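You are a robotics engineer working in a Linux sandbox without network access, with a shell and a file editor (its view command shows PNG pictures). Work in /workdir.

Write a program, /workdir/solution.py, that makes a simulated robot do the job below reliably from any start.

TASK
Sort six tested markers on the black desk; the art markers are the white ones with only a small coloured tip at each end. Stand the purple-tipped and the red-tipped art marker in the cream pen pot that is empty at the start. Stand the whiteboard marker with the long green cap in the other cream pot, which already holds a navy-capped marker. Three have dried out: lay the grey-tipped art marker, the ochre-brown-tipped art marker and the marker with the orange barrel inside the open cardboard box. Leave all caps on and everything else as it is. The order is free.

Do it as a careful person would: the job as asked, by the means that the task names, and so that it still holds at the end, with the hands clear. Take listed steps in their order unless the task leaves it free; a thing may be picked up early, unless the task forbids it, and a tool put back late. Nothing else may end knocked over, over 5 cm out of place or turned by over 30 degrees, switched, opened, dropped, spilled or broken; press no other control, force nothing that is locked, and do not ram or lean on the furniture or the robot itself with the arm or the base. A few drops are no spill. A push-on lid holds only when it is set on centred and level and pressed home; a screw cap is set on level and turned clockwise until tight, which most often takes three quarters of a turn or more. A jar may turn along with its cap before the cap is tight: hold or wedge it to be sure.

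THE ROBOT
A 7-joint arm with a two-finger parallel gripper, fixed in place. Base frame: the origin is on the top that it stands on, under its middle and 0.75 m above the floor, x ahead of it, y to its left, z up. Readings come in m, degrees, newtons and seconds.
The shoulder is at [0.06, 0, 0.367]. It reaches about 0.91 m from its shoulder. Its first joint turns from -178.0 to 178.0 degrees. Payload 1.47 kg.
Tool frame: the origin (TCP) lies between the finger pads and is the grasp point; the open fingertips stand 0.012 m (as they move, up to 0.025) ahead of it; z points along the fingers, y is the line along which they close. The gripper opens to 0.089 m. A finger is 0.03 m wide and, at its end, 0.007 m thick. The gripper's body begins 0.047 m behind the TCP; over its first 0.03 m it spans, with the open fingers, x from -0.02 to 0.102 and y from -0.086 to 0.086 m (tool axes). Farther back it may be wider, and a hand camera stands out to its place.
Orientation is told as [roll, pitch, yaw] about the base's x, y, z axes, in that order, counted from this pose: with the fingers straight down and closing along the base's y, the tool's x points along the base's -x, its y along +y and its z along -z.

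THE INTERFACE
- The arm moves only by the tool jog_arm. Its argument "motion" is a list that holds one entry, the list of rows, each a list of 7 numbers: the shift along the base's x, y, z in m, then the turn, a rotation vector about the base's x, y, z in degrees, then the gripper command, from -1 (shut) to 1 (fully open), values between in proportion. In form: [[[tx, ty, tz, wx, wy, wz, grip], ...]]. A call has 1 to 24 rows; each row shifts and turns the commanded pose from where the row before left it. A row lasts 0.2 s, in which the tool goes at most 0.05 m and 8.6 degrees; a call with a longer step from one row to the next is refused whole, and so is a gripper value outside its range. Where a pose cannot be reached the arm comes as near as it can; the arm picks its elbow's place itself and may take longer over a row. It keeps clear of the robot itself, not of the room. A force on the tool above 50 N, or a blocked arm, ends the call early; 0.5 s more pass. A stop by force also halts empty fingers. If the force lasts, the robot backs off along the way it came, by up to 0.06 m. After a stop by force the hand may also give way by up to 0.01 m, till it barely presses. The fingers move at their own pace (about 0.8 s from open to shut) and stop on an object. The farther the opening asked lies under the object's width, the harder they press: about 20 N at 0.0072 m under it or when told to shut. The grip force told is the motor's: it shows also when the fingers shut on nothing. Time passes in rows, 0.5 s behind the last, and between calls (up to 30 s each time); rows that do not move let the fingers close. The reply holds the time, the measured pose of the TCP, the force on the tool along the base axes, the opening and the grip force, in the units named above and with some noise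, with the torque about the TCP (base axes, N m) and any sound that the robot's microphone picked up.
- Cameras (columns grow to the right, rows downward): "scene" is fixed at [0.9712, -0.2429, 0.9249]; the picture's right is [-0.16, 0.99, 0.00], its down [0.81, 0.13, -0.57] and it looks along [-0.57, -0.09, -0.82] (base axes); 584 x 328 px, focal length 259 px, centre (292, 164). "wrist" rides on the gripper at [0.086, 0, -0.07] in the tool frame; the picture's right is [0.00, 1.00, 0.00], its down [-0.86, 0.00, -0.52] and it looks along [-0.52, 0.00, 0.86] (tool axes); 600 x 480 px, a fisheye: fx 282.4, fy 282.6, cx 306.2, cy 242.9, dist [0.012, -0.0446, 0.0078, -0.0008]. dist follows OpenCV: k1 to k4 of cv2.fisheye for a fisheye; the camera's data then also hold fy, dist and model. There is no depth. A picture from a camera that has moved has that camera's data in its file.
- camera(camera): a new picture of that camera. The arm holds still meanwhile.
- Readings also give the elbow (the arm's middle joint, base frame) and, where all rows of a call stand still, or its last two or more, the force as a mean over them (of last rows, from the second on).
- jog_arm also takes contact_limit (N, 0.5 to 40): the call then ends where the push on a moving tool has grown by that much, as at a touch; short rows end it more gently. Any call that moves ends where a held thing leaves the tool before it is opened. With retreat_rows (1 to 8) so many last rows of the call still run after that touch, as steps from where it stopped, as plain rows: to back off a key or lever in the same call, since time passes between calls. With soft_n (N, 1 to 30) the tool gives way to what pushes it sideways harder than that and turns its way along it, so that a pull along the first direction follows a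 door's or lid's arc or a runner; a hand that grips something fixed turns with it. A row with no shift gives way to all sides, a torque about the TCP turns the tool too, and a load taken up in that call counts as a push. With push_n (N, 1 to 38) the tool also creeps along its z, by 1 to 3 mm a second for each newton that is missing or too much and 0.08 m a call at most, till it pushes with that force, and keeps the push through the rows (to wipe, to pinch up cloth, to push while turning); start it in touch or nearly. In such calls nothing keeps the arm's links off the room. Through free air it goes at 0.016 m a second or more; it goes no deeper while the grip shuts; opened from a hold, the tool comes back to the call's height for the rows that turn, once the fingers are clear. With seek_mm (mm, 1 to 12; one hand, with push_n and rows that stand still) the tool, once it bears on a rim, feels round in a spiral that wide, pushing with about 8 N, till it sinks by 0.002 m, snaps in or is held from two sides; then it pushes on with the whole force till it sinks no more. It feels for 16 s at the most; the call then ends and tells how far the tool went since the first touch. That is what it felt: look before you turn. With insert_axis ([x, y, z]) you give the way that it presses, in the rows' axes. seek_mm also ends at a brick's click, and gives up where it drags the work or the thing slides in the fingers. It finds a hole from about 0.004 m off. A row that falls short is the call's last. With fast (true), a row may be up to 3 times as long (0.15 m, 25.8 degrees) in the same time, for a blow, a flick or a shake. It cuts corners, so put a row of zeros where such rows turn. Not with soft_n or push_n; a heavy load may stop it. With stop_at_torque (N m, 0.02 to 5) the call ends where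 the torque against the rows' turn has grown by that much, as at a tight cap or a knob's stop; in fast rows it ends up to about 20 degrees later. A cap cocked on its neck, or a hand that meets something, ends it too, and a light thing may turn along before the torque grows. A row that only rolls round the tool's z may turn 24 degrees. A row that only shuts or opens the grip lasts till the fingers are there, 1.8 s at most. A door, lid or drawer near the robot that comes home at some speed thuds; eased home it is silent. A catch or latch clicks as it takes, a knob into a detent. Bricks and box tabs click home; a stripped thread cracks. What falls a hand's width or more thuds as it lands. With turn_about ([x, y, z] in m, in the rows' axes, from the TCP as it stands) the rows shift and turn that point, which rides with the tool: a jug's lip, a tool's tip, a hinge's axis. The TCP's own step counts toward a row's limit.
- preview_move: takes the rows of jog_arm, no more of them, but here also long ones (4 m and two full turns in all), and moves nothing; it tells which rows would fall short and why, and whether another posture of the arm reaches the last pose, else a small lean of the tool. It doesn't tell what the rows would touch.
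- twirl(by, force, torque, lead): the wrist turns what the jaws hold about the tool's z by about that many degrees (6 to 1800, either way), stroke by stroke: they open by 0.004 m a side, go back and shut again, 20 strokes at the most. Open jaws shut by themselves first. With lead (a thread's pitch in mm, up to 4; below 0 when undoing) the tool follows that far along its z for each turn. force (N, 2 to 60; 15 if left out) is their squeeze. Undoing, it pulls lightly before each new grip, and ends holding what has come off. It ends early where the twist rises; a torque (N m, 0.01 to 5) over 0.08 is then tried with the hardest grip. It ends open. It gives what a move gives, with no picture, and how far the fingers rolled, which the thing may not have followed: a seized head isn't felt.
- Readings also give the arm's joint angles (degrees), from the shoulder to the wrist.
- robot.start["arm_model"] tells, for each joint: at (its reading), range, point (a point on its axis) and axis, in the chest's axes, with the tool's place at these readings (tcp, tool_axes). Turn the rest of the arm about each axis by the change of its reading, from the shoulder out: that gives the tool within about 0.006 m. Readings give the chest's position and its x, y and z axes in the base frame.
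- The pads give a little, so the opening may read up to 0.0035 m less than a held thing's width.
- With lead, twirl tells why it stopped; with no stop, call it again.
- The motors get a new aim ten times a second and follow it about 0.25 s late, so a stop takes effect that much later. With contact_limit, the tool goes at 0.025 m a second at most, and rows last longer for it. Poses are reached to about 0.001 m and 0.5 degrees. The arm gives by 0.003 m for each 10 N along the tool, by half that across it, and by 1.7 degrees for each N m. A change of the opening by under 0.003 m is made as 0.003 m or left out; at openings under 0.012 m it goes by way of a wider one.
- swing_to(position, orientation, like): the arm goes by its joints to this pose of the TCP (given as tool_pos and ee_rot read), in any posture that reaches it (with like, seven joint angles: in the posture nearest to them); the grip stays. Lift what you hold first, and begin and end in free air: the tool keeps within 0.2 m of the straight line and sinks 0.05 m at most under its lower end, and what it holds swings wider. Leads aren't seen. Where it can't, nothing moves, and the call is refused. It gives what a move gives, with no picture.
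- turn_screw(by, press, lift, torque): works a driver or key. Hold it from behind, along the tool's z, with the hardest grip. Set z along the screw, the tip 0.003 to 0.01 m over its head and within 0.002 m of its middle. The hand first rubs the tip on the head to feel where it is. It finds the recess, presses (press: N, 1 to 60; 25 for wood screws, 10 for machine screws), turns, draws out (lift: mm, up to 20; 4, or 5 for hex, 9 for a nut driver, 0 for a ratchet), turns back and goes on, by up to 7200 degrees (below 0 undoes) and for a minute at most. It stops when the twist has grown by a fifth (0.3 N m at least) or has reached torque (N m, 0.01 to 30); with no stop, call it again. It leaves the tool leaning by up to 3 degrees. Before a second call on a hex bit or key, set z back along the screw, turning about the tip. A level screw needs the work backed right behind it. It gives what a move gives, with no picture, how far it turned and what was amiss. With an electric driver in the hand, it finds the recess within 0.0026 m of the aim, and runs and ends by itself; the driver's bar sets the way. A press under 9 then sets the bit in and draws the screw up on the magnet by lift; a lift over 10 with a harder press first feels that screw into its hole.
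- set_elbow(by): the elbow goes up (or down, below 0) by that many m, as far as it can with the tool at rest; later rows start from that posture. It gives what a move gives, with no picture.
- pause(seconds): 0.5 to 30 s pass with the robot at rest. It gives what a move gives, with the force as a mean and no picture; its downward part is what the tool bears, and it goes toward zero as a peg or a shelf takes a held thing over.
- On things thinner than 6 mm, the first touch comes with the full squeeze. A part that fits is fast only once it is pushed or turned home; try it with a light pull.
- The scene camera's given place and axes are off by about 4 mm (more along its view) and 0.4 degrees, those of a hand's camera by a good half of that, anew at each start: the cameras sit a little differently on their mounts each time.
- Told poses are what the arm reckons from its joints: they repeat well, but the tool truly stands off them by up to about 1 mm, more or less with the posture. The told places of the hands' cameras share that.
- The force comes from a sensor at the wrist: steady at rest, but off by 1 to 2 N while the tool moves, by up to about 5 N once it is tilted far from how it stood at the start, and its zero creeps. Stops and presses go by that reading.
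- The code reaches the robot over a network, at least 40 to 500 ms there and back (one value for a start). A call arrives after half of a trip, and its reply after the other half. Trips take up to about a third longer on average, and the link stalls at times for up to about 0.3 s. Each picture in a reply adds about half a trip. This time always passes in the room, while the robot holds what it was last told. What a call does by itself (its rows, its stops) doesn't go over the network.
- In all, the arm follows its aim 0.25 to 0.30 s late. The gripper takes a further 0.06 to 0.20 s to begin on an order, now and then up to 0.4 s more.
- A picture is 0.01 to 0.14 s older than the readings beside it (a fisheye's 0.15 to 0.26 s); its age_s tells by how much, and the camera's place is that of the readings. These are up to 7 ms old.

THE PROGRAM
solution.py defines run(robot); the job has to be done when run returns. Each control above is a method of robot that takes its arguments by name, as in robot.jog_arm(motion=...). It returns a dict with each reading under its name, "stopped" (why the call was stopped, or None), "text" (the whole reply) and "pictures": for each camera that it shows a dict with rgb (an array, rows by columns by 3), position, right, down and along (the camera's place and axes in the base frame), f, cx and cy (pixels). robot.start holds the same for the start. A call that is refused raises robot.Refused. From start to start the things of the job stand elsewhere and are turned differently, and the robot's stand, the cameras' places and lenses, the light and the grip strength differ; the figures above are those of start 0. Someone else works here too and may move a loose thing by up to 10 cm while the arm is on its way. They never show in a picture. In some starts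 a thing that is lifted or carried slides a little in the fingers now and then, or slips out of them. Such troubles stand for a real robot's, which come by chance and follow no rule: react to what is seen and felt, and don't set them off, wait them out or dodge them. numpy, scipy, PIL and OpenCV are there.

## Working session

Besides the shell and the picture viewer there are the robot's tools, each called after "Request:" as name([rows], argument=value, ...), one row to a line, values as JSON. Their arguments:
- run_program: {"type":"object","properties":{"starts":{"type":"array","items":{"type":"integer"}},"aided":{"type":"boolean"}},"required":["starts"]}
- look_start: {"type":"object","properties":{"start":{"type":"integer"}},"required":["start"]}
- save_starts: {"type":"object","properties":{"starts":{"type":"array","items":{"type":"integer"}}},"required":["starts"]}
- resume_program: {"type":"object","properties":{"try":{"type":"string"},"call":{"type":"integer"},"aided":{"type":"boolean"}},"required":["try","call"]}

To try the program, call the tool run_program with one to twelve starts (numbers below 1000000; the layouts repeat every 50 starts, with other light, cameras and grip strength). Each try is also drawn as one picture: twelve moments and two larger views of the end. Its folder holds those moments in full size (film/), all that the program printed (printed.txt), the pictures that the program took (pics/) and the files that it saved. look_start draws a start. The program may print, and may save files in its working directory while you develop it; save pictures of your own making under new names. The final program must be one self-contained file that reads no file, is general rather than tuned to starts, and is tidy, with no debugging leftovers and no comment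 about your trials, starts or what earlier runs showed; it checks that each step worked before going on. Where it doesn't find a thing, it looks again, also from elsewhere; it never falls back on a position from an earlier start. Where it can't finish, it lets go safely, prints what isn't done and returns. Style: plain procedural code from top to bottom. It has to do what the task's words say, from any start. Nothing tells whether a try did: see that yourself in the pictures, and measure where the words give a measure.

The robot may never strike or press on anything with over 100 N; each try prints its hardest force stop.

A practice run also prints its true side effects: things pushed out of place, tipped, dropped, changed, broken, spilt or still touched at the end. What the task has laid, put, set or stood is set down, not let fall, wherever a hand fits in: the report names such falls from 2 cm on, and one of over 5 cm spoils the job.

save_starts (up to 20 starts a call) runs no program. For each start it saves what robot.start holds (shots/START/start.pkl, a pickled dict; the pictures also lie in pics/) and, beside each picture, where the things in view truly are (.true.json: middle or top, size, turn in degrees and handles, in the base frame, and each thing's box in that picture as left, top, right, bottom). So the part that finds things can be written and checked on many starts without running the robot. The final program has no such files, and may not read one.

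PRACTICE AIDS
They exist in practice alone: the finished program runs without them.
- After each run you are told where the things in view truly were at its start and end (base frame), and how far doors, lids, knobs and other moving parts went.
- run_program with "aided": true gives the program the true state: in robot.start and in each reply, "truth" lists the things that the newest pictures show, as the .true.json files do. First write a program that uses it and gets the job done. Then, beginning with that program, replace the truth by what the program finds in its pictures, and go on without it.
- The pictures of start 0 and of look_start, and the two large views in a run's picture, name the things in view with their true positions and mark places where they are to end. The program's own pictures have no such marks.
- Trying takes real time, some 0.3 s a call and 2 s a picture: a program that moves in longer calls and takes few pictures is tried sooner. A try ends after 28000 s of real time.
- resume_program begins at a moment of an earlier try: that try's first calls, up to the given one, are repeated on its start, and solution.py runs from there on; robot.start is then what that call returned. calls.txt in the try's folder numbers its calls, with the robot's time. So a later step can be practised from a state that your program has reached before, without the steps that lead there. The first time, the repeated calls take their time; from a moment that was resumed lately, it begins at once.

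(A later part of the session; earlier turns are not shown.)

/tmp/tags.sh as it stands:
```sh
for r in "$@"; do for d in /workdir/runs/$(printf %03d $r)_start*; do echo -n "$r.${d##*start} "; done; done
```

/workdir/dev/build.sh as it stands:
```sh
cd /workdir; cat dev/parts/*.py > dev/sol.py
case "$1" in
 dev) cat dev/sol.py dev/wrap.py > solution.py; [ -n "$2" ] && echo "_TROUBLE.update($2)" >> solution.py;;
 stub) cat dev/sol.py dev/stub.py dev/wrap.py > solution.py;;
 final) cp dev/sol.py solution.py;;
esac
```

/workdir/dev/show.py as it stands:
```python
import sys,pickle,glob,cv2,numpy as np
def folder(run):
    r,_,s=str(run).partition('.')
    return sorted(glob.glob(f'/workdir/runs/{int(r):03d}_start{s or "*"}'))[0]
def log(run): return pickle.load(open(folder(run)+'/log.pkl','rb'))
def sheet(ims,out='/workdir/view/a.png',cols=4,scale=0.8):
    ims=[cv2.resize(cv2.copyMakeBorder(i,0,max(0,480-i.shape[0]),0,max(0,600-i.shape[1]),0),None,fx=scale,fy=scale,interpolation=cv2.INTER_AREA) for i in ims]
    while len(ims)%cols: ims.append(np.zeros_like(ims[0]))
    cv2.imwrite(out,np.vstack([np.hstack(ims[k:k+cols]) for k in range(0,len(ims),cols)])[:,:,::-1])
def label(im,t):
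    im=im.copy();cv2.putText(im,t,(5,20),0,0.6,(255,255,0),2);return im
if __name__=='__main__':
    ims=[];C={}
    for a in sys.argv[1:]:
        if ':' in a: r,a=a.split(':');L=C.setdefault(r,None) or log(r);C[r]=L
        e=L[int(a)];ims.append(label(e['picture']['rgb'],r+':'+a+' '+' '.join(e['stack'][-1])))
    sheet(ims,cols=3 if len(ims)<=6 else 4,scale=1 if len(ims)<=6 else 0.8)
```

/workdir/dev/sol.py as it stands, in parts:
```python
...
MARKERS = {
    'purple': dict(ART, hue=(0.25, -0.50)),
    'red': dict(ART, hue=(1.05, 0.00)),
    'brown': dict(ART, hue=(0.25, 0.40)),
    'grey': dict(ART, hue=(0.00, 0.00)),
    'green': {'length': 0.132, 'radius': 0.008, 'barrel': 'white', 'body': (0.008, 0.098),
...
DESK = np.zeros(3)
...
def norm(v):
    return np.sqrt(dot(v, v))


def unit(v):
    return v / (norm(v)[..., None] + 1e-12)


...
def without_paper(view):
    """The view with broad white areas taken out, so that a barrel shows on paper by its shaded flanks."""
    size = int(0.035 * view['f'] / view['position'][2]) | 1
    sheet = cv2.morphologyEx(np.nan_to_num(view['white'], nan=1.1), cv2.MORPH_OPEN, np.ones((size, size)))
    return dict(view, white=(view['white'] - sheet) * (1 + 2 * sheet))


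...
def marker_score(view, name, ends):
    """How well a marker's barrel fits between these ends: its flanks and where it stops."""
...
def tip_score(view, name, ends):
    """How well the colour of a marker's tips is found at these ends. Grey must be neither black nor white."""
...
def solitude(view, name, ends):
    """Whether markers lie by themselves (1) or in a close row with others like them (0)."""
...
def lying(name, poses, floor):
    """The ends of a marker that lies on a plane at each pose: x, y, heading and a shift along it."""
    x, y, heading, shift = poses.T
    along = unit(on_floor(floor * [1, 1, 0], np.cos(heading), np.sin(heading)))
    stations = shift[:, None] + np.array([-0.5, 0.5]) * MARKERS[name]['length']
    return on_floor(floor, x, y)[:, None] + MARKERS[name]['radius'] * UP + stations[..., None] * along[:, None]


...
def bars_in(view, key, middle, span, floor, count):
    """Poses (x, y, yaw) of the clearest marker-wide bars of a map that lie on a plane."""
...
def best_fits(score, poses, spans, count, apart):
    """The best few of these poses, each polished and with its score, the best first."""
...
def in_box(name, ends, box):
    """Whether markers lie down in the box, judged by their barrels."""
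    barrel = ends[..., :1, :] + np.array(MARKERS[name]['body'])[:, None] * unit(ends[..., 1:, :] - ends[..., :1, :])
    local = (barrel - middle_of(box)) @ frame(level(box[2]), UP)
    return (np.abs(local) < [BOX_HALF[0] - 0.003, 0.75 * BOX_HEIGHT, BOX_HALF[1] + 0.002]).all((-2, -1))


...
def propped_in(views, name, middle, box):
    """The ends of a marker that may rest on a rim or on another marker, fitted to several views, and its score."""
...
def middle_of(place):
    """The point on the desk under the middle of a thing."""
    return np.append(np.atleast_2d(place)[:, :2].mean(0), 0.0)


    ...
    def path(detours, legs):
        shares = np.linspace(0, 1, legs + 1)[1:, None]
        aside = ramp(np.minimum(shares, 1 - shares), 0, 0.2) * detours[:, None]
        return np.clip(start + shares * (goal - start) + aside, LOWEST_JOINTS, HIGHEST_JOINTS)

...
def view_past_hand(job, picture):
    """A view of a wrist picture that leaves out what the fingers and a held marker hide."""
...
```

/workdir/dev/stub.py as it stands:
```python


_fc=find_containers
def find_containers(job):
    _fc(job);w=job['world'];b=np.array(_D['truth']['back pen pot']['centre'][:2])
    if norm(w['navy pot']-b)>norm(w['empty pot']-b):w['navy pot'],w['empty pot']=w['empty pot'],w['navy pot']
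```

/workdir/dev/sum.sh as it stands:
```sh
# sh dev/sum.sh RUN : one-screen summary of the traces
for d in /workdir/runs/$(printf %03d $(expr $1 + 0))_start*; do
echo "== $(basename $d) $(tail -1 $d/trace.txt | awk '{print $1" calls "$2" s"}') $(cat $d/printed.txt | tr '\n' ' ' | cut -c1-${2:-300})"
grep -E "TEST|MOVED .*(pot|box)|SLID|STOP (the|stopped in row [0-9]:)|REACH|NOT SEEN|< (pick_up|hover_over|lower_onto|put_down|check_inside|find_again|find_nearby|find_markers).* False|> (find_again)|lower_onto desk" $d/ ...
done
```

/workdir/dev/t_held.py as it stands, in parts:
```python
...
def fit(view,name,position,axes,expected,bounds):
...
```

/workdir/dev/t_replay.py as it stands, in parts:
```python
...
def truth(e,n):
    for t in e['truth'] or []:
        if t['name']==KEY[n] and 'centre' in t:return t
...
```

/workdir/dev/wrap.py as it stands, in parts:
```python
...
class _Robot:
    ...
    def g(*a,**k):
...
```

```bash
cd /workdir; cat > dev/t_prop.py <<'E'
from t_replay import *
import sol
def propped2(views, name, middle, box):
    eye = views[0]['position']
    def ends_for(trials):
        apparent = lying(name, trials[:, :4], DESK)
        ends = apparent + (eye - apparent) * np.abs(trials[:, 4:, None]) / eye[2]
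        return ends.mean(1, keepdims=True) + unit(ends - ends[:, ::-1]) * MARKERS[name]['length'] / 2
    def score(trials):
        ends = ends_for(trials)
        fits = [marker_score(view, name, ends) * tip_score(view, name, ends) for view in views]
        return np.mean(fits, 0) * solitude(views[0], name, ends)
    rest = np.mgrid[0:4:np.pi, -0.05:0.051:0.005, 0:0.071:0.01, 0:0.071:0.01].reshape(4, -1).T
    bars = bars_in(views[0], MARKERS[name]['barrel'], middle, 0.18, DESK, 12)
    trials = np.vstack([np.c_[np.full((len(rest), 2), (x, y)), rest + [yaw, 0, 0, 0]] for x, y, yaw in bars])
    return [(ends_for(b[None])[0],v) for b,v in best_fits(score, trials, [0.003, 0.003, 0.06, 0.005, 0.008, 0.008], 3, 0.01)]
for run in sys.argv[1:]:
    G=[]
    for k,e in enumerate(show.log(run)):
        if len(e['stack'])>1 and e['stack'][-2][0]=='find_nearby':
            G.append(e)
            if len(G)==4:
                n=e['stack'][-2][1];job=G[0]['job'];t=next((truth(g,n) for g in G[::-1] if truth(g,n)),None);place=middle_of(job['world'][n]);box=job['world']['box']
                V=[without_paper(view_past_hand(g['job'],g['picture'])) for g in G];G=[]
                if t is None or norm(np.array(t['centre'][:2])-box[:2])>0.14:continue
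                old=max([propped_in(V[f:]+V[:f],n,place,box) for f in range(2)],key=lambda f:f[1])
                new=sorted(sum([propped2(V[f:]+V[:f],n,place,box) for f in range(2)],[]),key=lambda f:-f[1])
                F=lambda w,s:'%.2f z%s d%.0f%s'%(s,np.round(1e3*w[:,2]),1e3*norm(w.mean(0)-t['centre']),' IN' if in_box(n,w,box) else '')
                print(run,e['call'],n,'true z %.0f tilt %d'%(1e3*t['centre'][2],t['tilt']),'| old',F(*old),'| new',' ; '.join(F(*f) for f in new[:4] if f[1]>0.4),flush=True)
E
(python dev/t_prop.py $(sh /tmp/tags.sh 16 17 20) > /tmp/p1 & python dev/t_prop.py $(sh /tmp/tags.sh 18) > /tmp/p2; wait) 2>&1 | tail; cat /tmp/p1 /tmp/p2
```

```text
20.253 290 grey true z 11 tilt 90 | old 0.39 z[35.  7.] d10 | new 0.58 z[14.  7.] d2 IN
20.253 384 grey true z 11 tilt 90 | old 0.36 z[16. 35.] d14 | new 0.57 z[13.  7.] d4 IN ; 0.57 z[ 9. 13.] d4 IN
20.253 481 grey true z 11 tilt 90 | old 0.34 z[14. 35.] d14 | new 0.54 z[ 9. 17.] d5 IN ; 0.53 z[18.  9.] d5 IN
20.262 76 orange true z 12 tilt 90 | old 0.71 z[ 8. 40.] d13 | new 0.80 z[19. 12.] d4 IN ; 0.80 z[18. 13.] d4 IN ; 0.74 z[21.  8.] d2 IN ; 0.67 z[14. 16.] d4 IN
20.262 306 orange true z 12 tilt 90 | old 0.71 z[14. 39.] d15 | new 0.78 z[19. 13.] d5 IN ; 0.78 z[20. 14.] d6 IN ; 0.70 z[14.  8.] d21 IN ; 0.70 z[18. 19.] d7 IN
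20.262 318 orange true z 12 tilt 90 | old 0.70 z[13. 39.] d14 | new 0.78 z[17. 16.] d5 IN ; 0.78 z[17. 15.] d5 IN ; 0.69 z[18.  8.] d21 IN ; 0.63 z[14. 45.] d29
20.262 361 orange true z 12 tilt 90 | old 0.64 z[13. 39.] d15 | new 0.77 z[15. 17.] d6 IN ; 0.77 z[17. 14.] d6 IN ; 0.76 z[16. 17.] d6 IN ; 0.69 z[18.  8.] d20 IN
20.262 374 orange true z 12 tilt 90 | old 0.64 z[10. 40.] d14 | new 0.77 z[17. 18.] d7 IN ; 0.76 z[14. 20.] d6 IN ; 0.69 z[21.  8.] d21 IN ; 0.65 z[12. 16.] d3 IN
20.262 417 orange true z 12 tilt 90 | old 0.63 z[11. 40.] d14 | new 0.76 z[16. 15.] d6 IN ; 0.76 z[15. 15.] d5 IN ; 0.70 z[22. 13.] d7 IN ; 0.68 z[18. 16.] d21 IN
18.200 56 orange true z 53 tilt 90 | old 0.82 z[55. 55.] d5 | new 0.82 z[55. 55.] d5 ; 0.81 z[58. 47.] d5 ; 0.80 z[56. 52.] d4 ; 0.70 z[59. 50.] d17
18.200 207 brown true z 34 tilt 71 | old 0.84 z[10. 60.] d2 | new 0.84 z[10. 60.] d2 ; 0.84 z[10. 61.] d2 ; 0.84 z[61. 10.] d2 ; 0.84 z[10. 60.] d2
18.200 286 grey true z 32 tilt 73 | old 0.75 z[57.  7.] d2 | new 0.75 z[57.  7.] d2 ; 0.75 z[ 7. 58.] d2 ; 0.74 z[58.  7.] d2 ; 0.74 z[57.  6.] d3
18.204 66 orange true z 36 tilt 109 | old 0.74 z[21. 77.] d24 | new 0.74 z[21. 77.] d24 ; 0.74 z[22. 78.] d24 ; 0.74 z[21. 78.] d24 ; 0.73 z[72.  9.] d5
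18.204 92 orange true z 36 tilt 109 | old 0.64 z[11. 64.] d23 | new 0.64 z[11. 64.] d23 ; 0.63 z[69.  8.] d3 ; 0.63 z[11. 61.] d23 ; 0.56 z[16. 54.] d24
18.204 243 brown true z 32 tilt 107 | old 0.81 z[60. 12.] d6 | new 0.81 z[60. 12.] d6 ; 0.81 z[60. 13.] d6 ; 0.81 z[12. 60.] d5 ; 0.79 z[12. 62.] d6
18.204 287 brown true z 32 tilt 107 | old 0.83 z[59. 13.] d5 | new 0.83 z[59. 13.] d5 ; 0.83 z[13. 59.] d5 ; 0.83 z[58. 13.] d5
18.204 346 grey true z 11 tilt 90 | old 0.38 z[27. 55.] d79 | new 
18.204 374 orange true z 36 tilt 109 | old 0.68 z[21. 79.] d25 | new 0.68 z[21. 79.] d25 ; 0.68 z[71. 12.] d5 ; 0.68 z[19. 84.] d25 ; 0.67 z[22. 75.] d24
18.204 396 orange true z 36 tilt 109 | old 0.66 z[21. 84.] d26 | new 0.66 z[21. 84.] d26 ; 0.66 z[74. 12.] d7 ; 0.65 z[21. 80.] d25 ; 0.63 z[12. 62.] d22
18.204 424 brown true z 32 tilt 107 | old 0.82 z[58. 13.] d5 | new 0.82 z[58. 13.] d5 ; 0.82 z[14. 59.] d5 ; 0.81 z[13. 59.] d5 ; 0.81 z[13. 58.] d5
18.204 453 brown true z 32 tilt 107 | old 0.82 z[60. 14.] d6 | new 0.82 z[60. 14.] d6 ; 0.82 z[59. 14.] d5 ; 0.82 z[14. 59.] d5 ; 0.81 z[14. 59.] d5
18.204 662 brown true z 32 tilt 107 | old 0.79 z[14. 60.] d6 | new 0.79 z[14. 60.] d6 ; 0.79 z[13. 60.] d6 ; 0.79 z[60. 14.] d6 ; 0.56 z[34. 55.] d15
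18.204 694 brown true z 32 tilt 107 | old 0.79 z[13. 58.] d5 | new 0.79 z[13. 58.] d5 ; 0.79 z[59. 13.] d5 ; 0.79 z[13. 58.] d5 ; 0.54 z[32. 55.] d14
18.204 721 brown true z 32 tilt 107 | old 0.79 z[13. 59.] d6 | new 0.79 z[13. 59.] d6 ; 0.79 z[59. 13.] d6 ; 0.79 z[13. 60.] d6 ; 0.71 z[60. 16.] d7
18.230 200 brown true z 35 tilt 109 | old 0.86 z[10. 63.] d2 | new 0.86 z[10. 63.] d2 ; 0.86 z[11. 63.] d2 ; 0.86 z[11. 63.] d2
18.230 276 grey true z 52 tilt 90 | old 0.81 z[50. 52.] d1 | new 0.81 z[50. 52.] d1 ; 0.81 z[52. 50.] d1 ; 0.80 z[53. 50.] d1
18.232 56 orange true z 32 tilt 72 | old 0.75 z[51.  8.] d21 | new 0.75 z[51.  8.] d21 ; 0.72 z[48.  9.] d21 ; 0.69 z[16. 47.] d2 ; 0.60 z[10. 58.] d3
18.232 207 brown true z 52 tilt 90 | old 0.86 z[51. 52.] d2 | new 0.86 z[51. 52.] d2 ; 0.86 z[51. 52.] d2 ; 0.86 z[51. 51.] d2 ; 0.45 z[64.  7.] d17
18.232 285 grey true z 36 tilt 110 | old 0.65 z[65.  8.] d5 | new 0.65 z[65.  8.] d5 ; 0.65 z[65.  8.] d4
```

```bash
cd /workdir; python - <<'E'
import sys; sys.path.insert(0,'dev'); from ed import sub
sub('2','''def propped_in(views, name, middle, box):''','''def propped_in(views, name, middle):''')
sub('2','''solitude(views[0], name, ends) * ~in_box(name, ends, box)''','''solitude(views[0], name, ends)''')
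sub('6','''    fits = [propped_in(views[first:] + views[:first], name, place, job['world']['box']) for first in range(2)]
    ends, score = max(fits, key=lambda fit: fit[1])
    if score > 0.5 and ends[:, 2].max() > 0.016:
''','''    fits = [propped_in(views[first:] + views[:first], name, place) for first in range(2)]
    ends, score = max(fits, key=lambda fit: fit[1])
    if score > 0.5 and ends[:, 2].max() > 0.016 and not in_box(name, ends, job['world']['box']):
''')
E
sh dev/build.sh dev; python dev/unused.py
```

```text
unused top ['run']
twice []
outside undefined {'excesses'}
jog undefined {'options'}
move undefined {'options'}
```

Request:
run_program(starts=[303,304,305,313,329,331,332,333,334,335,336,337])

```text
start 303: the program ran to its end; ended at 501 s after 239 calls; force stops 0; side effects: none; picture: runs/021_start303/film.png
truly, at the start (base frame, m): purple-tipped art marker middle [0.64, 0.07, 0.007], turned 0.0 degrees; front pen pot middle [0.899, 0.233, 0.057], turned 24.0 degrees; green-capped Fernsteep whiteboard marker middle [0.73, 0.082, 0.008], turned 0.0 degrees; back pen pot middle [0.807, 0.378, 0.057], turned 20.0 degrees; brown-tipped art marker middle [0.82, 0.03, 0.007], turned 0.0 degrees; cardboard box top [0.223, 0.092, 0.003], turned -53.0 degrees; orange permanent marker middle [0.56, 0.082, 0.008], turned 0.0 degrees; grey-tipped art marker middle [0.89, 0.03, 0.007], turned 0.0 degrees; red-tipped art marker middle [0.69, -0.06, 0.007], turned 90.0 degrees; fine end cap middle [0.63, -0.06, 0.007], turned 90.0 degrees; chisel end cap middle [0.64, 0.01, 0.007], turned 180.0 degrees; cardboard box middle [0.223, 0.092, 0.023], turned -53.0 degrees; marker cap middle [0.56, 0.143, 0.008], turned 0.0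 degrees
truly, at the end (base frame, m): purple-tipped art marker middle [0.916, 0.226, 0.079], turned -79.0 degrees; front pen pot middle [0.899, 0.233, 0.057], turned 24.0 degrees; green-capped Fernsteep whiteboard marker middle [0.811, 0.362, 0.071], turned 100.0 degrees; back pen pot middle [0.808, 0.377, 0.057], turned 20.0 degrees; brown-tipped art marker middle [0.225, 0.103, 0.011], turned 36.0 degrees; cardboard box top [0.224, 0.093, 0.003], turned -53.0 degrees; orange permanent marker middle [0.198, 0.078, 0.012], turned -141.0 degrees; grey-tipped art marker middle [0.259, 0.117, 0.011], turned 37.0 degrees; red-tipped art marker middle [0.888, 0.239, 0.079], turned -83.0 degrees; fine end cap middle [0.296, 0.069, 0.011], turned 37.0 degrees; chisel end cap middle [0.261, 0.054, 0.011], turned -144.0 degrees; cardboard box middle [0.224, 0.093, 0.023], turned -53.0 degrees; marker cap middle [0.236, 0.031, 0.012], turned -141.0 degrees; chisel end cap middle [0.223, 0.164, 0.011], turned -143.0 degrees; fine end cap middle [0.19, 0.151, 0.011], turned 36.0 degrees; paper sheet middle [0.548, 0.278, 0.001], its own corners [[0.4, 0.173, 0.0], [0.697, 0.174, 0.002], [0.696, 0.383, 0.002], [0.399, 0.383, 0.001]], 100% lying open
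cpu 49 real 762

start 304: the program ran to its end; ended at 441 s after 253 calls; force stops 0; side effects: none; picture: runs/021_start304/film.png
truly, at the start (base frame, m): purple-tipped art marker middle [0.64, 0.07, 0.007], turned 0.0 degrees; front pen pot middle [0.846, 0.23, 0.057], turned 34.0 degrees; green-capped Fernsteep whiteboard marker middle [0.73, 0.082, 0.008], turned 0.0 degrees; back pen pot middle [0.807, 0.378, 0.057], turned 20.0 degrees; brown-tipped art marker middle [0.82, 0.03, 0.007], turned 0.0 degrees; cardboard box top [0.224, -0.047, 0.003], turned -6.0 degrees; orange permanent marker middle [0.56, 0.082, 0.008], turned 0.0 degrees; grey-tipped art marker middle [0.89, 0.03, 0.007], turned 0.0 degrees; red-tipped art marker middle [0.69, -0.06, 0.007], turned 90.0 degrees; cardboard box middle [0.224, -0.047, 0.023], turned -6.0 degrees
truly, at the end (base frame, m): purple-tipped art marker middle [0.851, 0.237, 0.079], turned -79.0 degrees; front pen pot middle [0.846, 0.23, 0.057], turned 34.0 degrees; green-capped Fernsteep whiteboard marker middle [0.807, 0.385, 0.074], turned 125.0 degrees; back pen pot middle [0.807, 0.378, 0.057], turned 20.0 degrees; brown-tipped art marker middle [0.226, -0.073, 0.011], turned 85.0 degrees; cardboard box top [0.225, -0.048, 0.003], turned -7.0 degrees; orange permanent marker middle [0.224, -0.024, 0.012], turned -95.0 degrees; grey-tipped art marker middle [0.224, -0.049, 0.011], turned 84.0 degrees; red-tipped art marker middle [0.839, 0.216, 0.079], turned -74.0 degrees; marker cap middle [0.284, -0.03, 0.012], turned -95.0 degrees; chisel end cap middle [0.284, -0.055, 0.011], turned -96.0 degrees; chisel end cap middle [0.286, -0.078, 0.011], turned -95.0 degrees; cardboard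 box middle [0.225, -0.048, 0.023], turned -7.0 degrees; fine end cap middle [0.164, -0.043, 0.011], turned 84.0 degrees; fine end cap middle [0.166, -0.068, 0.011], turned 85.0 degrees; spare paper sheet middle [0.55, 0.275, 0.0], its own corners [[0.4, 0.173, 0.0], [0.697, 0.168, 0.0], [0.701, 0.378, 0.0], [0.404, 0.383, 0.0]], 100% lying open
cpu 51 real 639

start 305: the program ran to its end; ended at 403 s after 220 calls; force stops 0; side effects: none; picture: runs/021_start305/film.png
truly, at the start (base frame, m): purple-tipped art marker middle [0.54, 0.07, 0.007], turned 0.0 degrees; front pen pot middle [0.781, 0.21, 0.057], turned 140.0 degrees; green-capped Fernsteep whiteboard marker middle [0.63, 0.082, 0.008], turned 0.0 degrees; back pen pot middle [0.707, 0.378, 0.057], turned 20.0 degrees; brown-tipped art marker middle [0.72, 0.03, 0.007], turned 0.0 degrees; cardboard box top [0.319, 0.026, 0.003], turned 75.0 degrees; orange permanent marker middle [0.46, 0.082, 0.008], turned 0.0 degrees; grey-tipped art marker middle [0.79, 0.03, 0.007], turned 0.0 degrees; red-tipped art marker middle [0.59, -0.06, 0.007], turned 90.0 degrees; cardboard box middle [0.319, 0.026, 0.023], turned 75.0 degrees
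truly, at the end (base frame, m): purple-tipped art marker middle [0.796, 0.225, 0.079], turned -66.0 degrees; front pen pot middle [0.781, 0.21, 0.057], turned 140.0 degrees; back pen pot middle [0.707, 0.378, 0.057], turned 20.0 degrees; brown-tipped art marker middle [0.348, 0.019, 0.011], turned 162.0 degrees; cardboard box top [0.325, 0.025, 0.003], turned 74.0 degrees; orange permanent marker middle [0.289, 0.035, 0.012], turned -16.0 degrees; grey-tipped art marker middle [0.316, 0.027, 0.011], turned -18.0 degrees; chisel end cap middle [0.366, 0.076, 0.011], turned -18.0 degrees; fine end cap middle [0.335, 0.085, 0.011], turned -18.0 degrees; cardboard box middle [0.325, 0.025, 0.023], turned 74.0 degrees; marker cap middle [0.306, 0.093, 0.012], turned -16.0 degrees; fine end cap middle [0.329, -0.038, 0.011], turned 162.0 degrees; chisel end cap middle [0.297, -0.03, 0.011], turned 162.0 degrees; spare paper sheet middle [0.45, 0.275, 0.0], its own corners [[0.3, 0.173, 0.0], [0.597, 0.168, 0.0], [0.601, 0.378, 0.0], [0.304, 0.383, 0.0]], 100% lying open; paper sheet middle [0.448, 0.278, 0.001], its own corners [[0.3, 0.173, 0.0], [0.597, 0.174, 0.002], [0.596, 0.383, 0.002], [0.299, 0.383, 0.001]], 100% lying open; chisel end cap middle [0.338, 0.4, 0.007], turned -176.0 degrees
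cpu 46 real 622

start 313: the program ran to its end; ended at 472 s after 211 calls; force stops 0; side effects: none; picture: runs/021_start313/film.png
truly, at the start (base frame, m): purple-tipped art marker middle [0.51, 0.28, 0.007], turned 180.0 degrees; front pen pot middle [0.292, 0.13, 0.057], turned -151.0 degrees; green-capped Fernsteep whiteboard marker middle [0.42, 0.267, 0.008], turned 180.0 degrees; back pen pot middle [0.343, -0.028, 0.057], turned -160.0 degrees; brown-tipped art marker middle [0.33, 0.32, 0.007], turned 180.0 degrees; cardboard box top [0.791, 0.349, 0.003], turned 137.0 degrees; orange permanent marker middle [0.59, 0.267, 0.008], turned 180.0 degrees; grey-tipped art marker middle [0.26, 0.32, 0.007], turned 180.0 degrees; red-tipped art marker middle [0.46, 0.41, 0.007], turned -90.0 degrees; chisel end cap middle [0.33, 0.38, 0.007], turned 0.0 degrees; chisel end cap middle [0.26, 0.38, 0.007], turned 0.0 degrees; chisel end cap middle [0.4, 0.41, 0.007], turned 90.0 degrees; fine end cap middle [0.33, 0.26, 0.007], turned 180.0 degrees; fine end cap middle [0.26, 0.26, 0.007], turned 180.0 degrees; marker cap middle [0.42, 0.214, 0.008], turned 180.0 degrees; chisel end cap middle [0.51, 0.34, 0.007], turned 0.0 degrees
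truly, at the end (base frame, m): purple-tipped art marker middle [0.277, 0.118, 0.076], turned -69.0 degrees; front pen pot middle [0.291, 0.13, 0.057], turned -151.0 degrees; green-capped Fernsteep whiteboard marker middle [0.346, -0.03, 0.064], turned 141.0 degrees; back pen pot middle [0.342, -0.028, 0.057], turned -160.0 degrees; brown-tipped art marker middle [0.788, 0.345, 0.011], turned 47.0 degrees; cardboard box top [0.786, 0.343, 0.003], turned 137.0 degrees; orange permanent marker middle [0.815, 0.37, 0.012], turned 48.0 degrees; grey-tipped art marker middle [0.773, 0.331, 0.011], turned -133.0 degrees; red-tipped art marker middle [0.267, 0.133, 0.077], turned 84.0 degrees; fine end cap middle [0.251, 0.123, 0.135], turned 84.0 degrees; chisel end cap middle [0.254, 0.11, 0.131], turned 111.0 degrees; chisel end cap middle [0.282, 0.144, 0.021], turned -96.0 degrees; fine end cap middle [0.299, 0.127, 0.02], turned -69.0 degrees; marker cap middle [0.332, -0.036, 0.115], turned 141.0 degrees; marker cap middle [0.319, -0.053, 0.118], turned -180.0 degrees; navy-capped Dolmiska whiteboard marker middle [0.327, -0.028, 0.066], turned -180.0 degrees
cpu 42 real 729

start 329: the program ran to its end; ended at 523 s after 242 calls; force stops 0; side effects: none; picture: runs/021_start329/film.png
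truly, at the start (base frame, m): purple-tipped art marker middle [0.64, 0.07, 0.007], turned 0.0 degrees; front pen pot middle [0.898, 0.198, 0.057], turned 122.0 degrees; green-capped Fernsteep whiteboard marker middle [0.73, 0.082, 0.008], turned 0.0 degrees; back pen pot middle [0.807, 0.378, 0.057], turned 20.0 degrees; brown-tipped art marker middle [0.82, 0.03, 0.007], turned 0.0 degrees; cardboard box top [0.251, 0.073, 0.003], turned -59.0 degrees; orange permanent marker middle [0.56, 0.082, 0.008], turned 0.0 degrees; grey-tipped art marker middle [0.89, 0.03, 0.007], turned 0.0 degrees; red-tipped art marker middle [0.69, -0.06, 0.007], turned 90.0 degrees; black-capped Inkwold whiteboard marker middle [0.367, 0.446, 0.008], turned 4.0 degrees; navy-capped Dolmiska whiteboard marker middle [0.385, 0.448, 0.008], turned 4.0 degrees; chisel end cap middle [0.438, 0.4, 0.007], turned -176.0 degrees; chisel end cap middle [0.454, 0.4, 0.007], turned -176.0 degrees; teal-tipped art marker middle [0.433, 0.46, 0.007], turned 4.0 degrees; yellow-tipped art marker middle [0.449, 0.46, 0.007], turned 4.0 degrees; chisel end cap middle [0.486, 0.401, 0.007], turned -177.0 degrees
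truly, at the end (base frame, m): purple-tipped art marker middle [0.912, 0.212, 0.079], turned -70.0 degrees; front pen pot middle [0.898, 0.198, 0.057], turned 122.0 degrees; green-capped Fernsteep whiteboard marker middle [0.804, 0.383, 0.074], turned 103.0 degrees; back pen pot middle [0.811, 0.38, 0.057], turned 19.0 degrees; brown-tipped art marker middle [0.266, 0.078, 0.011], turned -147.0 degrees; cardboard box top [0.252, 0.073, 0.003], turned -59.0 degrees; orange permanent marker middle [0.227, 0.056, 0.012], turned -148.0 degrees; grey-tipped art marker middle [0.24, 0.064, 0.011], turned -148.0 degrees; red-tipped art marker middle [0.888, 0.198, 0.079], turned -82.0 degrees; fine end cap middle [0.298, 0.027, 0.011], turned -147.0 degrees; cardboard box middle [0.252, 0.073, 0.023], turned -59.0 degrees; fine end cap middle [0.272, 0.013, 0.011], turned -148.0 degrees; marker cap middle [0.26, 0.005, 0.012], turned -148.0 degrees; chisel end cap middle [0.233, 0.128, 0.011], turned 33.0 degrees; chisel end cap middle [0.207, 0.115, 0.011], turned 32.0 degrees; paper sheet middle [0.548, 0.278, 0.001], its own corners [[0.4, 0.173, 0.0], [0.697, 0.174, 0.002], [0.696, 0.383, 0.002], [0.399, 0.383, 0.001]], 100% lying open
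cpu 49 real 708

start 331: the program ran to its end; ended at 577 s after 312 calls; force stops 0; side effects: none; picture: runs/021_start331/film.png
truly, at the start (base frame, m): purple-tipped art marker middle [0.54, 0.07, 0.007], turned 0.0 degrees; front pen pot middle [0.8, 0.23, 0.057], turned -40.0 degrees; green-capped Fernsteep whiteboard marker middle [0.63, 0.082, 0.008], turned 0.0 degrees; back pen pot middle [0.707, 0.378, 0.057], turned 20.0 degrees; brown-tipped art marker middle [0.72, 0.03, 0.007], turned 0.0 degrees; cardboard box top [0.295, 0.046, 0.003], turned -170.0 degrees; orange permanent marker middle [0.46, 0.082, 0.008], turned 0.0 degrees; grey-tipped art marker middle [0.79, 0.03, 0.007], turned 0.0 degrees; red-tipped art marker middle [0.59, -0.06, 0.007], turned 90.0 degrees; fine end cap middle [0.53, -0.06, 0.007], turned 90.0 degrees; chisel end cap middle [0.54, 0.01, 0.007], turned 180.0 degrees; cardboard box middle [0.295, 0.046, 0.023], turned -170.0 degrees; chisel end cap middle [0.65, -0.06, 0.007], turned -90.0 degrees; marker cap middle [0.46, 0.143, 0.008], turned 0.0 degrees; fine end cap middle [0.54, 0.13, 0.007], turned 0.0 degrees
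truly, at the end (base frame, m): purple-tipped art marker middle [0.824, 0.228, 0.078], turned -69.0 degrees; front pen pot middle [0.8, 0.23, 0.057], turned -40.0 degrees; back pen pot middle [0.708, 0.377, 0.057], turned 20.0 degrees; brown-tipped art marker middle [0.297, 0.068, 0.011], turned -80.0 degrees; cardboard box top [0.298, 0.041, 0.003], turned -173.0 degrees; orange permanent marker middle [0.306, 0.011, 0.012], turned -85.0 degrees; grey-tipped art marker middle [0.304, 0.043, 0.011], turned 97.0 degrees; fine end cap middle [0.356, 0.079, 0.011], turned -80.0 degrees; chisel end cap middle [0.363, 0.05, 0.011], turned -83.0 degrees; cardboard box middle [0.298, 0.041, 0.023], turned -173.0 degrees; marker cap middle [0.366, 0.017, 0.012], turned -85.0 degrees; chisel end cap middle [0.238, 0.057, 0.011], turned 100.0 degrees; fine end cap middle [0.244, 0.036, 0.011], turned 97.0 degrees; spare paper sheet middle [0.45, 0.275, 0.0], its own corners [[0.3, 0.173, 0.0], [0.597, 0.168, 0.0], [0.601, 0.378, 0.0], [0.304, 0.383, 0.0]], 100% lying open; paper sheet middle [0.448, 0.278, 0.001], its own corners [[0.3, 0.173, 0.0], [0.597, 0.174, 0.002], [0.596, 0.383, 0.002], [0.299, 0.383, 0.001]], 100% lying open; chisel end cap middle [0.338, 0.4, 0.007], turned -176.0 degrees
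cpu 78 real 874

start 332: the program ran to its end; ended at 394 s after 229 calls; force stops 0; side effects: none; picture: runs/021_start332/film.png
truly, at the start (base frame, m): purple-tipped art marker middle [0.431, -0.332, 0.007], turned -45.0 degrees; front pen pot middle [0.711, -0.419, 0.057], turned -87.0 degrees; green-capped Fernsteep whiteboard marker middle [0.504, -0.387, 0.008], turned -45.0 degrees; back pen pot middle [0.767, -0.233, 0.057], turned -25.0 degrees; brown-tipped art marker middle [0.53, -0.488, 0.007], turned -45.0 degrees; cardboard box top [0.164, -0.167, 0.003], turned 8.0 degrees; orange permanent marker middle [0.384, -0.267, 0.008], turned -45.0 degrees; grey-tipped art marker middle [0.58, -0.538, 0.007], turned -45.0 degrees; red-tipped art marker middle [0.375, -0.46, 0.007], turned 45.0 degrees; marker cap middle [0.426, -0.224, 0.008], turned -45.0 degrees; fine end cap middle [0.474, -0.29, 0.007], turned -45.0 degrees; spare paper sheet middle [0.513, -0.124, 0.0], its own corners [[0.334, -0.09, 0.0], [0.541, -0.304, 0.0], [0.692, -0.158, 0.0], [0.486, 0.056, 0.0]], 100% lying open; paper sheet middle [0.514, -0.12, 0.001], its own corners [[0.334, -0.09, 0.0], [0.545, -0.299, 0.002], [0.693, -0.151, 0.002], [0.482, 0.059, 0.001]], 100% lying open
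truly, at the end (base frame, m): purple-tipped art marker middle [0.727, -0.414, 0.079], turned -129.0 degrees; front pen pot middle [0.711, -0.419, 0.057], turned -87.0 degrees; green-capped Fernsteep whiteboard marker middle [0.768, -0.216, 0.065], turned -36.0 degrees; back pen pot middle [0.767, -0.233, 0.057], turned -25.0 degrees; brown-tipped art marker middle [0.166, -0.191, 0.011], turned -83.0 degrees; cardboard box top [0.164, -0.169, 0.003], turned 8.0 degrees; orange permanent marker middle [0.161, -0.149, 0.012], turned -83.0 degrees; grey-tipped art marker middle [0.162, -0.17, 0.012], turned 96.0 degrees; red-tipped art marker middle [0.698, -0.426, 0.079], turned -121.0 degrees; fine end cap middle [0.226, -0.184, 0.011], turned -83.0 degrees; chisel end cap middle [0.222, -0.164, 0.012], turned -84.0 degrees; marker cap middle [0.221, -0.142, 0.012], turned -83.0 degrees; cardboard box middle [0.164, -0.169, 0.023], turned 8.0 degrees; chisel end cap middle [0.107, -0.198, 0.011], turned 97.0 degrees; fine end cap middle [0.102, -0.175, 0.012], turned 96.0 degrees; spare paper sheet middle [0.513, -0.124, 0.0], its own corners [[0.334, -0.09, 0.0], [0.541, -0.304, 0.0], [0.692, -0.158, 0.0], [0.486, 0.056, 0.0]], 100% lying open
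cpu 46 real 588

start 333: the program ran to its end; ended at 453 s after 220 calls; force stops 0; side effects: none; picture: runs/021_start333/film.png
truly, at the start (base frame, m): purple-tipped art marker middle [0.54, 0.07, 0.007], turned 0.0 degrees; front pen pot middle [0.803, 0.172, 0.057], turned -4.0 degrees; green-capped Fernsteep whiteboard marker middle [0.63, 0.082, 0.008], turned 0.0 degrees; back pen pot middle [0.707, 0.378, 0.057], turned 20.0 degrees; brown-tipped art marker middle [0.72, 0.03, 0.007], turned 0.0 degrees; cardboard box top [0.318, 0.02, 0.003], turned -166.0 degrees; orange permanent marker middle [0.46, 0.082, 0.008], turned 0.0 degrees; grey-tipped art marker middle [0.79, 0.03, 0.007], turned 0.0 degrees; red-tipped art marker middle [0.59, -0.06, 0.007], turned 90.0 degrees; fine end cap middle [0.53, -0.06, 0.007], turned 90.0 degrees
truly, at the end (base frame, m): purple-tipped art marker middle [0.814, 0.165, 0.079], turned -83.0 degrees; front pen pot middle [0.803, 0.172, 0.057], turned -4.0 degrees; green-capped Fernsteep whiteboard marker middle [0.692, 0.39, 0.065], turned 6.0 degrees; back pen pot middle [0.707, 0.378, 0.057], turned 20.0 degrees; brown-tipped art marker middle [0.326, 0.0, 0.011], turned 105.0 degrees; cardboard box top [0.32, 0.022, 0.003], turned -163.0 degrees; orange permanent marker middle [0.308, 0.048, 0.012], turned -72.0 degrees; grey-tipped art marker middle [0.317, 0.016, 0.011], turned -73.0 degrees; red-tipped art marker middle [0.788, 0.185, 0.079], turned -88.0 degrees; chisel end cap middle [0.384, 0.015, 0.011], turned -75.0 degrees; fine end cap middle [0.375, 0.034, 0.011], turned -73.0 degrees; cardboard box middle [0.32, 0.022, 0.023], turned -163.0 degrees; marker cap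 middle [0.366, 0.066, 0.012], turned -72.0 degrees; fine end cap middle [0.268, -0.016, 0.011], turned 105.0 degrees; chisel end cap middle [0.26, -0.002, 0.011], turned 107.0 degrees; spare paper sheet middle [0.45, 0.275, 0.0], its own corners [[0.3, 0.173, 0.0], [0.597, 0.168, 0.0], [0.601, 0.378, 0.0], [0.304, 0.383, 0.0]], 100% lying open
cpu 47 real 647

start 334: the program ran to its end; ended at 397 s after 220 calls; force stops 0; side effects: none; picture: runs/021_start334/film.png
truly, at the start (base frame, m): purple-tipped art marker middle [0.54, 0.07, 0.007], turned 0.0 degrees; front pen pot middle [0.788, 0.239, 0.057], turned -2.0 degrees; green-capped Fernsteep whiteboard marker middle [0.63, 0.082, 0.008], turned 0.0 degrees; back pen pot middle [0.707, 0.378, 0.057], turned 20.0 degrees; brown-tipped art marker middle [0.72, 0.03, 0.007], turned 0.0 degrees; cardboard box top [0.329, 0.003, 0.003], turned 136.0 degrees; orange permanent marker middle [0.46, 0.082, 0.008], turned 0.0 degrees; grey-tipped art marker middle [0.79, 0.03, 0.007], turned 0.0 degrees; red-tipped art marker middle [0.59, -0.06, 0.007], turned 90.0 degrees; cardboard box middle [0.329, 0.003, 0.023], turned 136.0 degrees; fine end cap middle [0.53, -0.06, 0.007], turned 90.0 degrees; chisel end cap middle [0.54, 0.01, 0.007], turned 180.0 degrees; marker cap middle [0.46, 0.143, 0.008], turned 0.0 degrees
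truly, at the end (base frame, m): purple-tipped art marker middle [0.803, 0.253, 0.079], turned -77.0 degrees; front pen pot middle [0.788, 0.239, 0.057], turned -2.0 degrees; back pen pot middle [0.707, 0.378, 0.057], turned 20.0 degrees; brown-tipped art marker middle [0.348, 0.016, 0.011], turned 46.0 degrees; cardboard box top [0.33, 0.003, 0.003], turned 136.0 degrees; orange permanent marker middle [0.308, -0.017, 0.012], turned -130.0 degrees; grey-tipped art marker middle [0.325, -0.001, 0.011], turned 49.0 degrees; red-tipped art marker middle [0.784, 0.236, 0.079], turned -69.0 degrees; marker cap middle [0.354, -0.056, 0.012], turned -130.0 degrees; chisel end cap middle [0.37, -0.04, 0.011], turned -131.0 degrees; chisel end cap middle [0.392, -0.025, 0.011], turned -134.0 degrees; cardboard box middle [0.33, 0.003, 0.023], turned 136.0 degrees; fine end cap middle [0.279, 0.038, 0.011], turned 49.0 degrees; fine end cap middle [0.305, 0.058, 0.011], turned 46.0 degrees; spare paper sheet middle [0.45, 0.275, 0.0], its own corners [[0.3, 0.173, 0.0], [0.597, 0.168, 0.0], [0.601, 0.378, 0.0], [0.304, 0.383, 0.0]], 100% lying open; paper sheet middle [0.448, 0.278, 0.001], its own corners [[0.3, 0.173, 0.0], [0.597, 0.174, 0.002], [0.596, 0.383, 0.002], [0.299, 0.383, 0.001]], 100% lying open
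cpu 46 real 599

start 335: the program ran to its end; ended at 393 s after 219 calls; force stops 0; side effects: none; picture: runs/021_start335/film.png
truly, at the start (base frame, m): purple-tipped art marker middle [0.54, 0.07, 0.007], turned 0.0 degrees; front pen pot middle [0.787, 0.179, 0.057], turned 78.0 degrees; green-capped Fernsteep whiteboard marker middle [0.63, 0.082, 0.008], turned 0.0 degrees; back pen pot middle [0.707, 0.378, 0.057], turned 20.0 degrees; brown-tipped art marker middle [0.72, 0.03, 0.007], turned 0.0 degrees; cardboard box top [0.293, 0.081, 0.003], turned 25.0 degrees; orange permanent marker middle [0.46, 0.082, 0.008], turned 0.0 degrees; grey-tipped art marker middle [0.79, 0.03, 0.007], turned 0.0 degrees; red-tipped art marker middle [0.59, -0.06, 0.007], turned 90.0 degrees; fine end cap middle [0.53, -0.06, 0.007], turned 90.0 degrees
truly, at the end (base frame, m): purple-tipped art marker middle [0.802, 0.176, 0.079], turned -82.0 degrees; front pen pot middle [0.787, 0.179, 0.057], turned 78.0 degrees; green-capped Fernsteep whiteboard marker middle [0.693, 0.38, 0.065], turned 0.0 degrees; back pen pot middle [0.707, 0.378, 0.057], turned 20.0 degrees; brown-tipped art marker middle [0.305, 0.055, 0.011], turned 115.0 degrees; cardboard box top [0.295, 0.082, 0.003], turned 25.0 degrees; orange permanent marker middle [0.279, 0.113, 0.012], turned -63.0 degrees; grey-tipped art marker middle [0.291, 0.084, 0.011], turned -65.0 degrees; red-tipped art marker middle [0.77, 0.175, 0.079], turned -76.0 degrees; marker cap middle [0.333, 0.141, 0.012], turned -63.0 degrees; fine end cap middle [0.345, 0.11, 0.011], turned -65.0 degrees; cardboard box middle [0.295, 0.082, 0.023], turned 25.0 degrees; chisel end cap middle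 [0.359, 0.081, 0.011], turned -65.0 degrees; chisel end cap middle [0.236, 0.059, 0.011], turned 115.0 degrees; fine end cap middle [0.25, 0.03, 0.011], turned 115.0 degrees; spare paper sheet middle [0.45, 0.275, 0.0], its own corners [[0.3, 0.173, 0.0], [0.597, 0.168, 0.0], [0.601, 0.378, 0.0], [0.304, 0.383, 0.0]], 100% lying open
cpu 47 real 568

start 336: the program ran to its end; ended at 391 s after 212 calls; force stops 0; side effects: none; picture: runs/021_start336/film.png
truly, at the start (base frame, m): purple-tipped art marker middle [0.51, 0.23, 0.007], turned 180.0 degrees; front pen pot middle [0.282, 0.119, 0.057], turned 80.0 degrees; green-capped Fernsteep whiteboard marker middle [0.42, 0.217, 0.008], turned 180.0 degrees; back pen pot middle [0.342, -0.078, 0.057], turned -160.0 degrees; brown-tipped art marker middle [0.33, 0.27, 0.007], turned 180.0 degrees; cardboard box top [0.842, 0.225, 0.003], turned 58.0 degrees; orange permanent marker middle [0.59, 0.217, 0.008], turned 180.0 degrees; grey-tipped art marker middle [0.26, 0.27, 0.007], turned 180.0 degrees; red-tipped art marker middle [0.46, 0.36, 0.007], turned -90.0 degrees; chisel end cap middle [0.4, 0.36, 0.007], turned 90.0 degrees; chisel end cap middle [0.33, 0.33, 0.007], turned 0.0 degrees; chisel end cap middle [0.26, 0.33, 0.007], turned 0.0 degrees; fine end cap middle [0.52, 0.36, 0.007], turned -90.0 degrees; chisel end cap middle [0.51, 0.29, 0.007], turned 0.0 degrees; fine end cap middle [0.33, 0.21, 0.007], turned 180.0 degrees
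truly, at the end (base frame, m): purple-tipped art marker middle [0.278, 0.121, 0.08], turned -60.0 degrees; front pen pot middle [0.282, 0.119, 0.057], turned 80.0 degrees; green-capped Fernsteep whiteboard marker middle [0.345, -0.08, 0.065], turned 91.0 degrees; back pen pot middle [0.342, -0.078, 0.057], turned -160.0 degrees; brown-tipped art marker middle [0.845, 0.222, 0.011], turned -32.0 degrees; cardboard box top [0.838, 0.227, 0.003], turned 57.0 degrees; orange permanent marker middle [0.861, 0.211, 0.012], turned -32.0 degrees; grey-tipped art marker middle [0.822, 0.236, 0.011], turned -33.0 degrees; red-tipped art marker middle [0.284, 0.099, 0.079], turned 68.0 degrees; chisel end cap middle [0.278, 0.121, 0.14], turned 120.0 degrees; fine end cap middle [0.284, 0.099, 0.14], turned 68.0 degrees; marker cap middle [0.332, -0.079, 0.116], turned 91.0 degrees; marker cap middle [0.318, -0.103, 0.118], turned -179.0 degrees; navy-capped Dolmiska whiteboard marker middle [0.327, -0.078, 0.066], turned -179.0 degrees; spare paper sheet middle [0.6, 0.025, 0.0], its own corners [[0.75, 0.127, 0.0], [0.453, 0.132, 0.0], [0.449, -0.078, 0.0], [0.746, -0.083, 0.0]], 100% lying open; paper sheet middle [0.602, 0.022, 0.001], its own corners [[0.75, 0.127, 0.0], [0.453, 0.126, 0.002], [0.454, -0.084, 0.002], [0.751, -0.083, 0.001]], 100% lying open
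cpu 41 real 589

start 337: the program ran to its end; ended at 449 s after 219 calls; force stops 0; side effects: none; picture: runs/021_start337/film.png
truly, at the start (base frame, m): purple-tipped art marker middle [0.54, 0.07, 0.007], turned 0.0 degrees; front pen pot middle [0.812, 0.225, 0.057], turned -102.0 degrees; green-capped Fernsteep whiteboard marker middle [0.63, 0.082, 0.008], turned 0.0 degrees; back pen pot middle [0.707, 0.378, 0.057], turned 20.0 degrees; brown-tipped art marker middle [0.72, 0.03, 0.007], turned 0.0 degrees; cardboard box top [0.327, -0.002, 0.003], turned -87.0 degrees; orange permanent marker middle [0.46, 0.082, 0.008], turned 0.0 degrees; grey-tipped art marker middle [0.79, 0.03, 0.007], turned 0.0 degrees; red-tipped art marker middle [0.59, -0.06, 0.007], turned 90.0 degrees; marker cap middle [0.46, 0.143, 0.008], turned 0.0 degrees; fine end cap middle [0.54, 0.13, 0.007], turned 0.0 degrees; cardboard box middle [0.327, -0.002, 0.023], turned -87.0 degrees; spare paper sheet middle [0.45, 0.275, 0.0], its own corners [[0.3, 0.173, 0.0], [0.597, 0.168, 0.0], [0.601, 0.378, 0.0], [0.304, 0.383, 0.0]], 100% lying open
truly, at the end (base frame, m): purple-tipped art marker middle [0.824, 0.244, 0.079], turned -83.0 degrees; front pen pot middle [0.812, 0.225, 0.057], turned -102.0 degrees; green-capped Fernsteep whiteboard marker middle [0.697, 0.393, 0.065], turned 13.0 degrees; back pen pot middle [0.707, 0.378, 0.057], turned 20.0 degrees; brown-tipped art marker middle [0.343, -0.004, 0.011], turned -176.0 degrees; cardboard box top [0.327, -0.002, 0.003], turned -87.0 degrees; orange permanent marker middle [0.287, -0.006, 0.012], turned 4.0 degrees; grey-tipped art marker middle [0.311, -0.004, 0.011], turned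 -177.0 degrees; red-tipped art marker middle [0.817, 0.213, 0.079], turned -72.0 degrees; fine end cap middle [0.347, -0.064, 0.011], turned -176.0 degrees; fine end cap middle [0.315, -0.065, 0.011], turned -177.0 degrees; cardboard box middle [0.327, -0.002, 0.023], turned -87.0 degrees; chisel end cap middle [0.34, 0.056, 0.011], turned 4.0 degrees; chisel end cap middle [0.308, 0.055, 0.011], turned 3.0 degrees; marker cap middle [0.283, 0.054, 0.012], turned 5.0 degrees; spare paper sheet middle [0.45, 0.275, 0.0], its own corners [[0.3, 0.173, 0.0], [0.597, 0.168, 0.0], [0.601, 0.378, 0.0], [0.304, 0.383, 0.0]], 100% lying open
cpu 46 real 632
```

```bash
cd /workdir; sh dev/sum.sh 21 200 25
```

```text
== 021_start303 239 calls 499.9 s cpu 49 real 762 
225 475.3 SLID [[-69.914, -0.0, 9.874], [79.427, 0.0, 32.194]] [[-63.355, 0.0, -0.213], [80.927, 0.0, 44.327]]
== 021_start304 253 calls 440.5 s cpu 51 real 639 
== 021_start305 220 calls 402.5 s cpu 46 real 622 
== 021_start313 211 calls 471.1 s cpu 42 real 729 
168 367.3 SLID [[86.496, -0.0, 100.961], [-29.515, -0.0, 4.303]] [[81.389, 0.0, 109.282], [-24.219, 0.0, 1.356]]
202 450.7 SLID [[101.269, 0.0, 81.323], [-31.18, 0.0, 8.809]] [[97.205, 0.0, 91.275], [-28.788, 0.0, 8.047]]
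== 021_start329 242 calls 522.6 s cpu 49 real 708 
== 021_start331 312 calls 576.4 s cpu 78 real 874 
 72 129.1 SLID [[-30.321, 0.0, 3.668], [85.35, -0.0, 100.728]] [[-26.762, 0.0, 4.378], [79.964, 0.0, 111.196]]
103 191.4 SLID [[-27.428, 0.0, 6.383], [88.92, 0.0, 102.634]] [[-24.019, 0.0, 5.661], [83.206, 0.0, 111.98]]
197 379.8 < hover_over grey False 
197 379.8 < pick_up grey False 
197 379.8 > find_again grey
214 406.1 < hover_over grey False 
214 406.1 < pick_up grey False 
214 406.1 > find_again grey
233 437.1 < hover_over grey False 
233 437.1 < pick_up grey False 
233 437.1 > find_again grey
252 469.1 < hover_over grey False 
252 469.1 < pick_up grey False 
252 469.1 > find_again grey
269 493.8 < hover_over grey False 
269 493.8 < pick_up grey False 
269 493.8 > find_again grey
== 021_start332 229 calls 393.8 s cpu 46 real 588 
== 021_start333 220 calls 452.3 s cpu 47 real 647 
== 021_start334 220 calls 396.9 s cpu 46 real 599 
== 021_start335 219 calls 392.4 s cpu 47 real 568 
== 021_start336 212 calls 390.5 s cpu 41 real 589 
== 021_start337 219 calls 448.9 s cpu 46 real 632 
 43 78.6 SLID [[48.356, 0.0, 26.88], [-97.178, 0.0, 6.168]] [[48.863, 0.0, 21.721], [-98.105, 0.0, 18.684]]
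```

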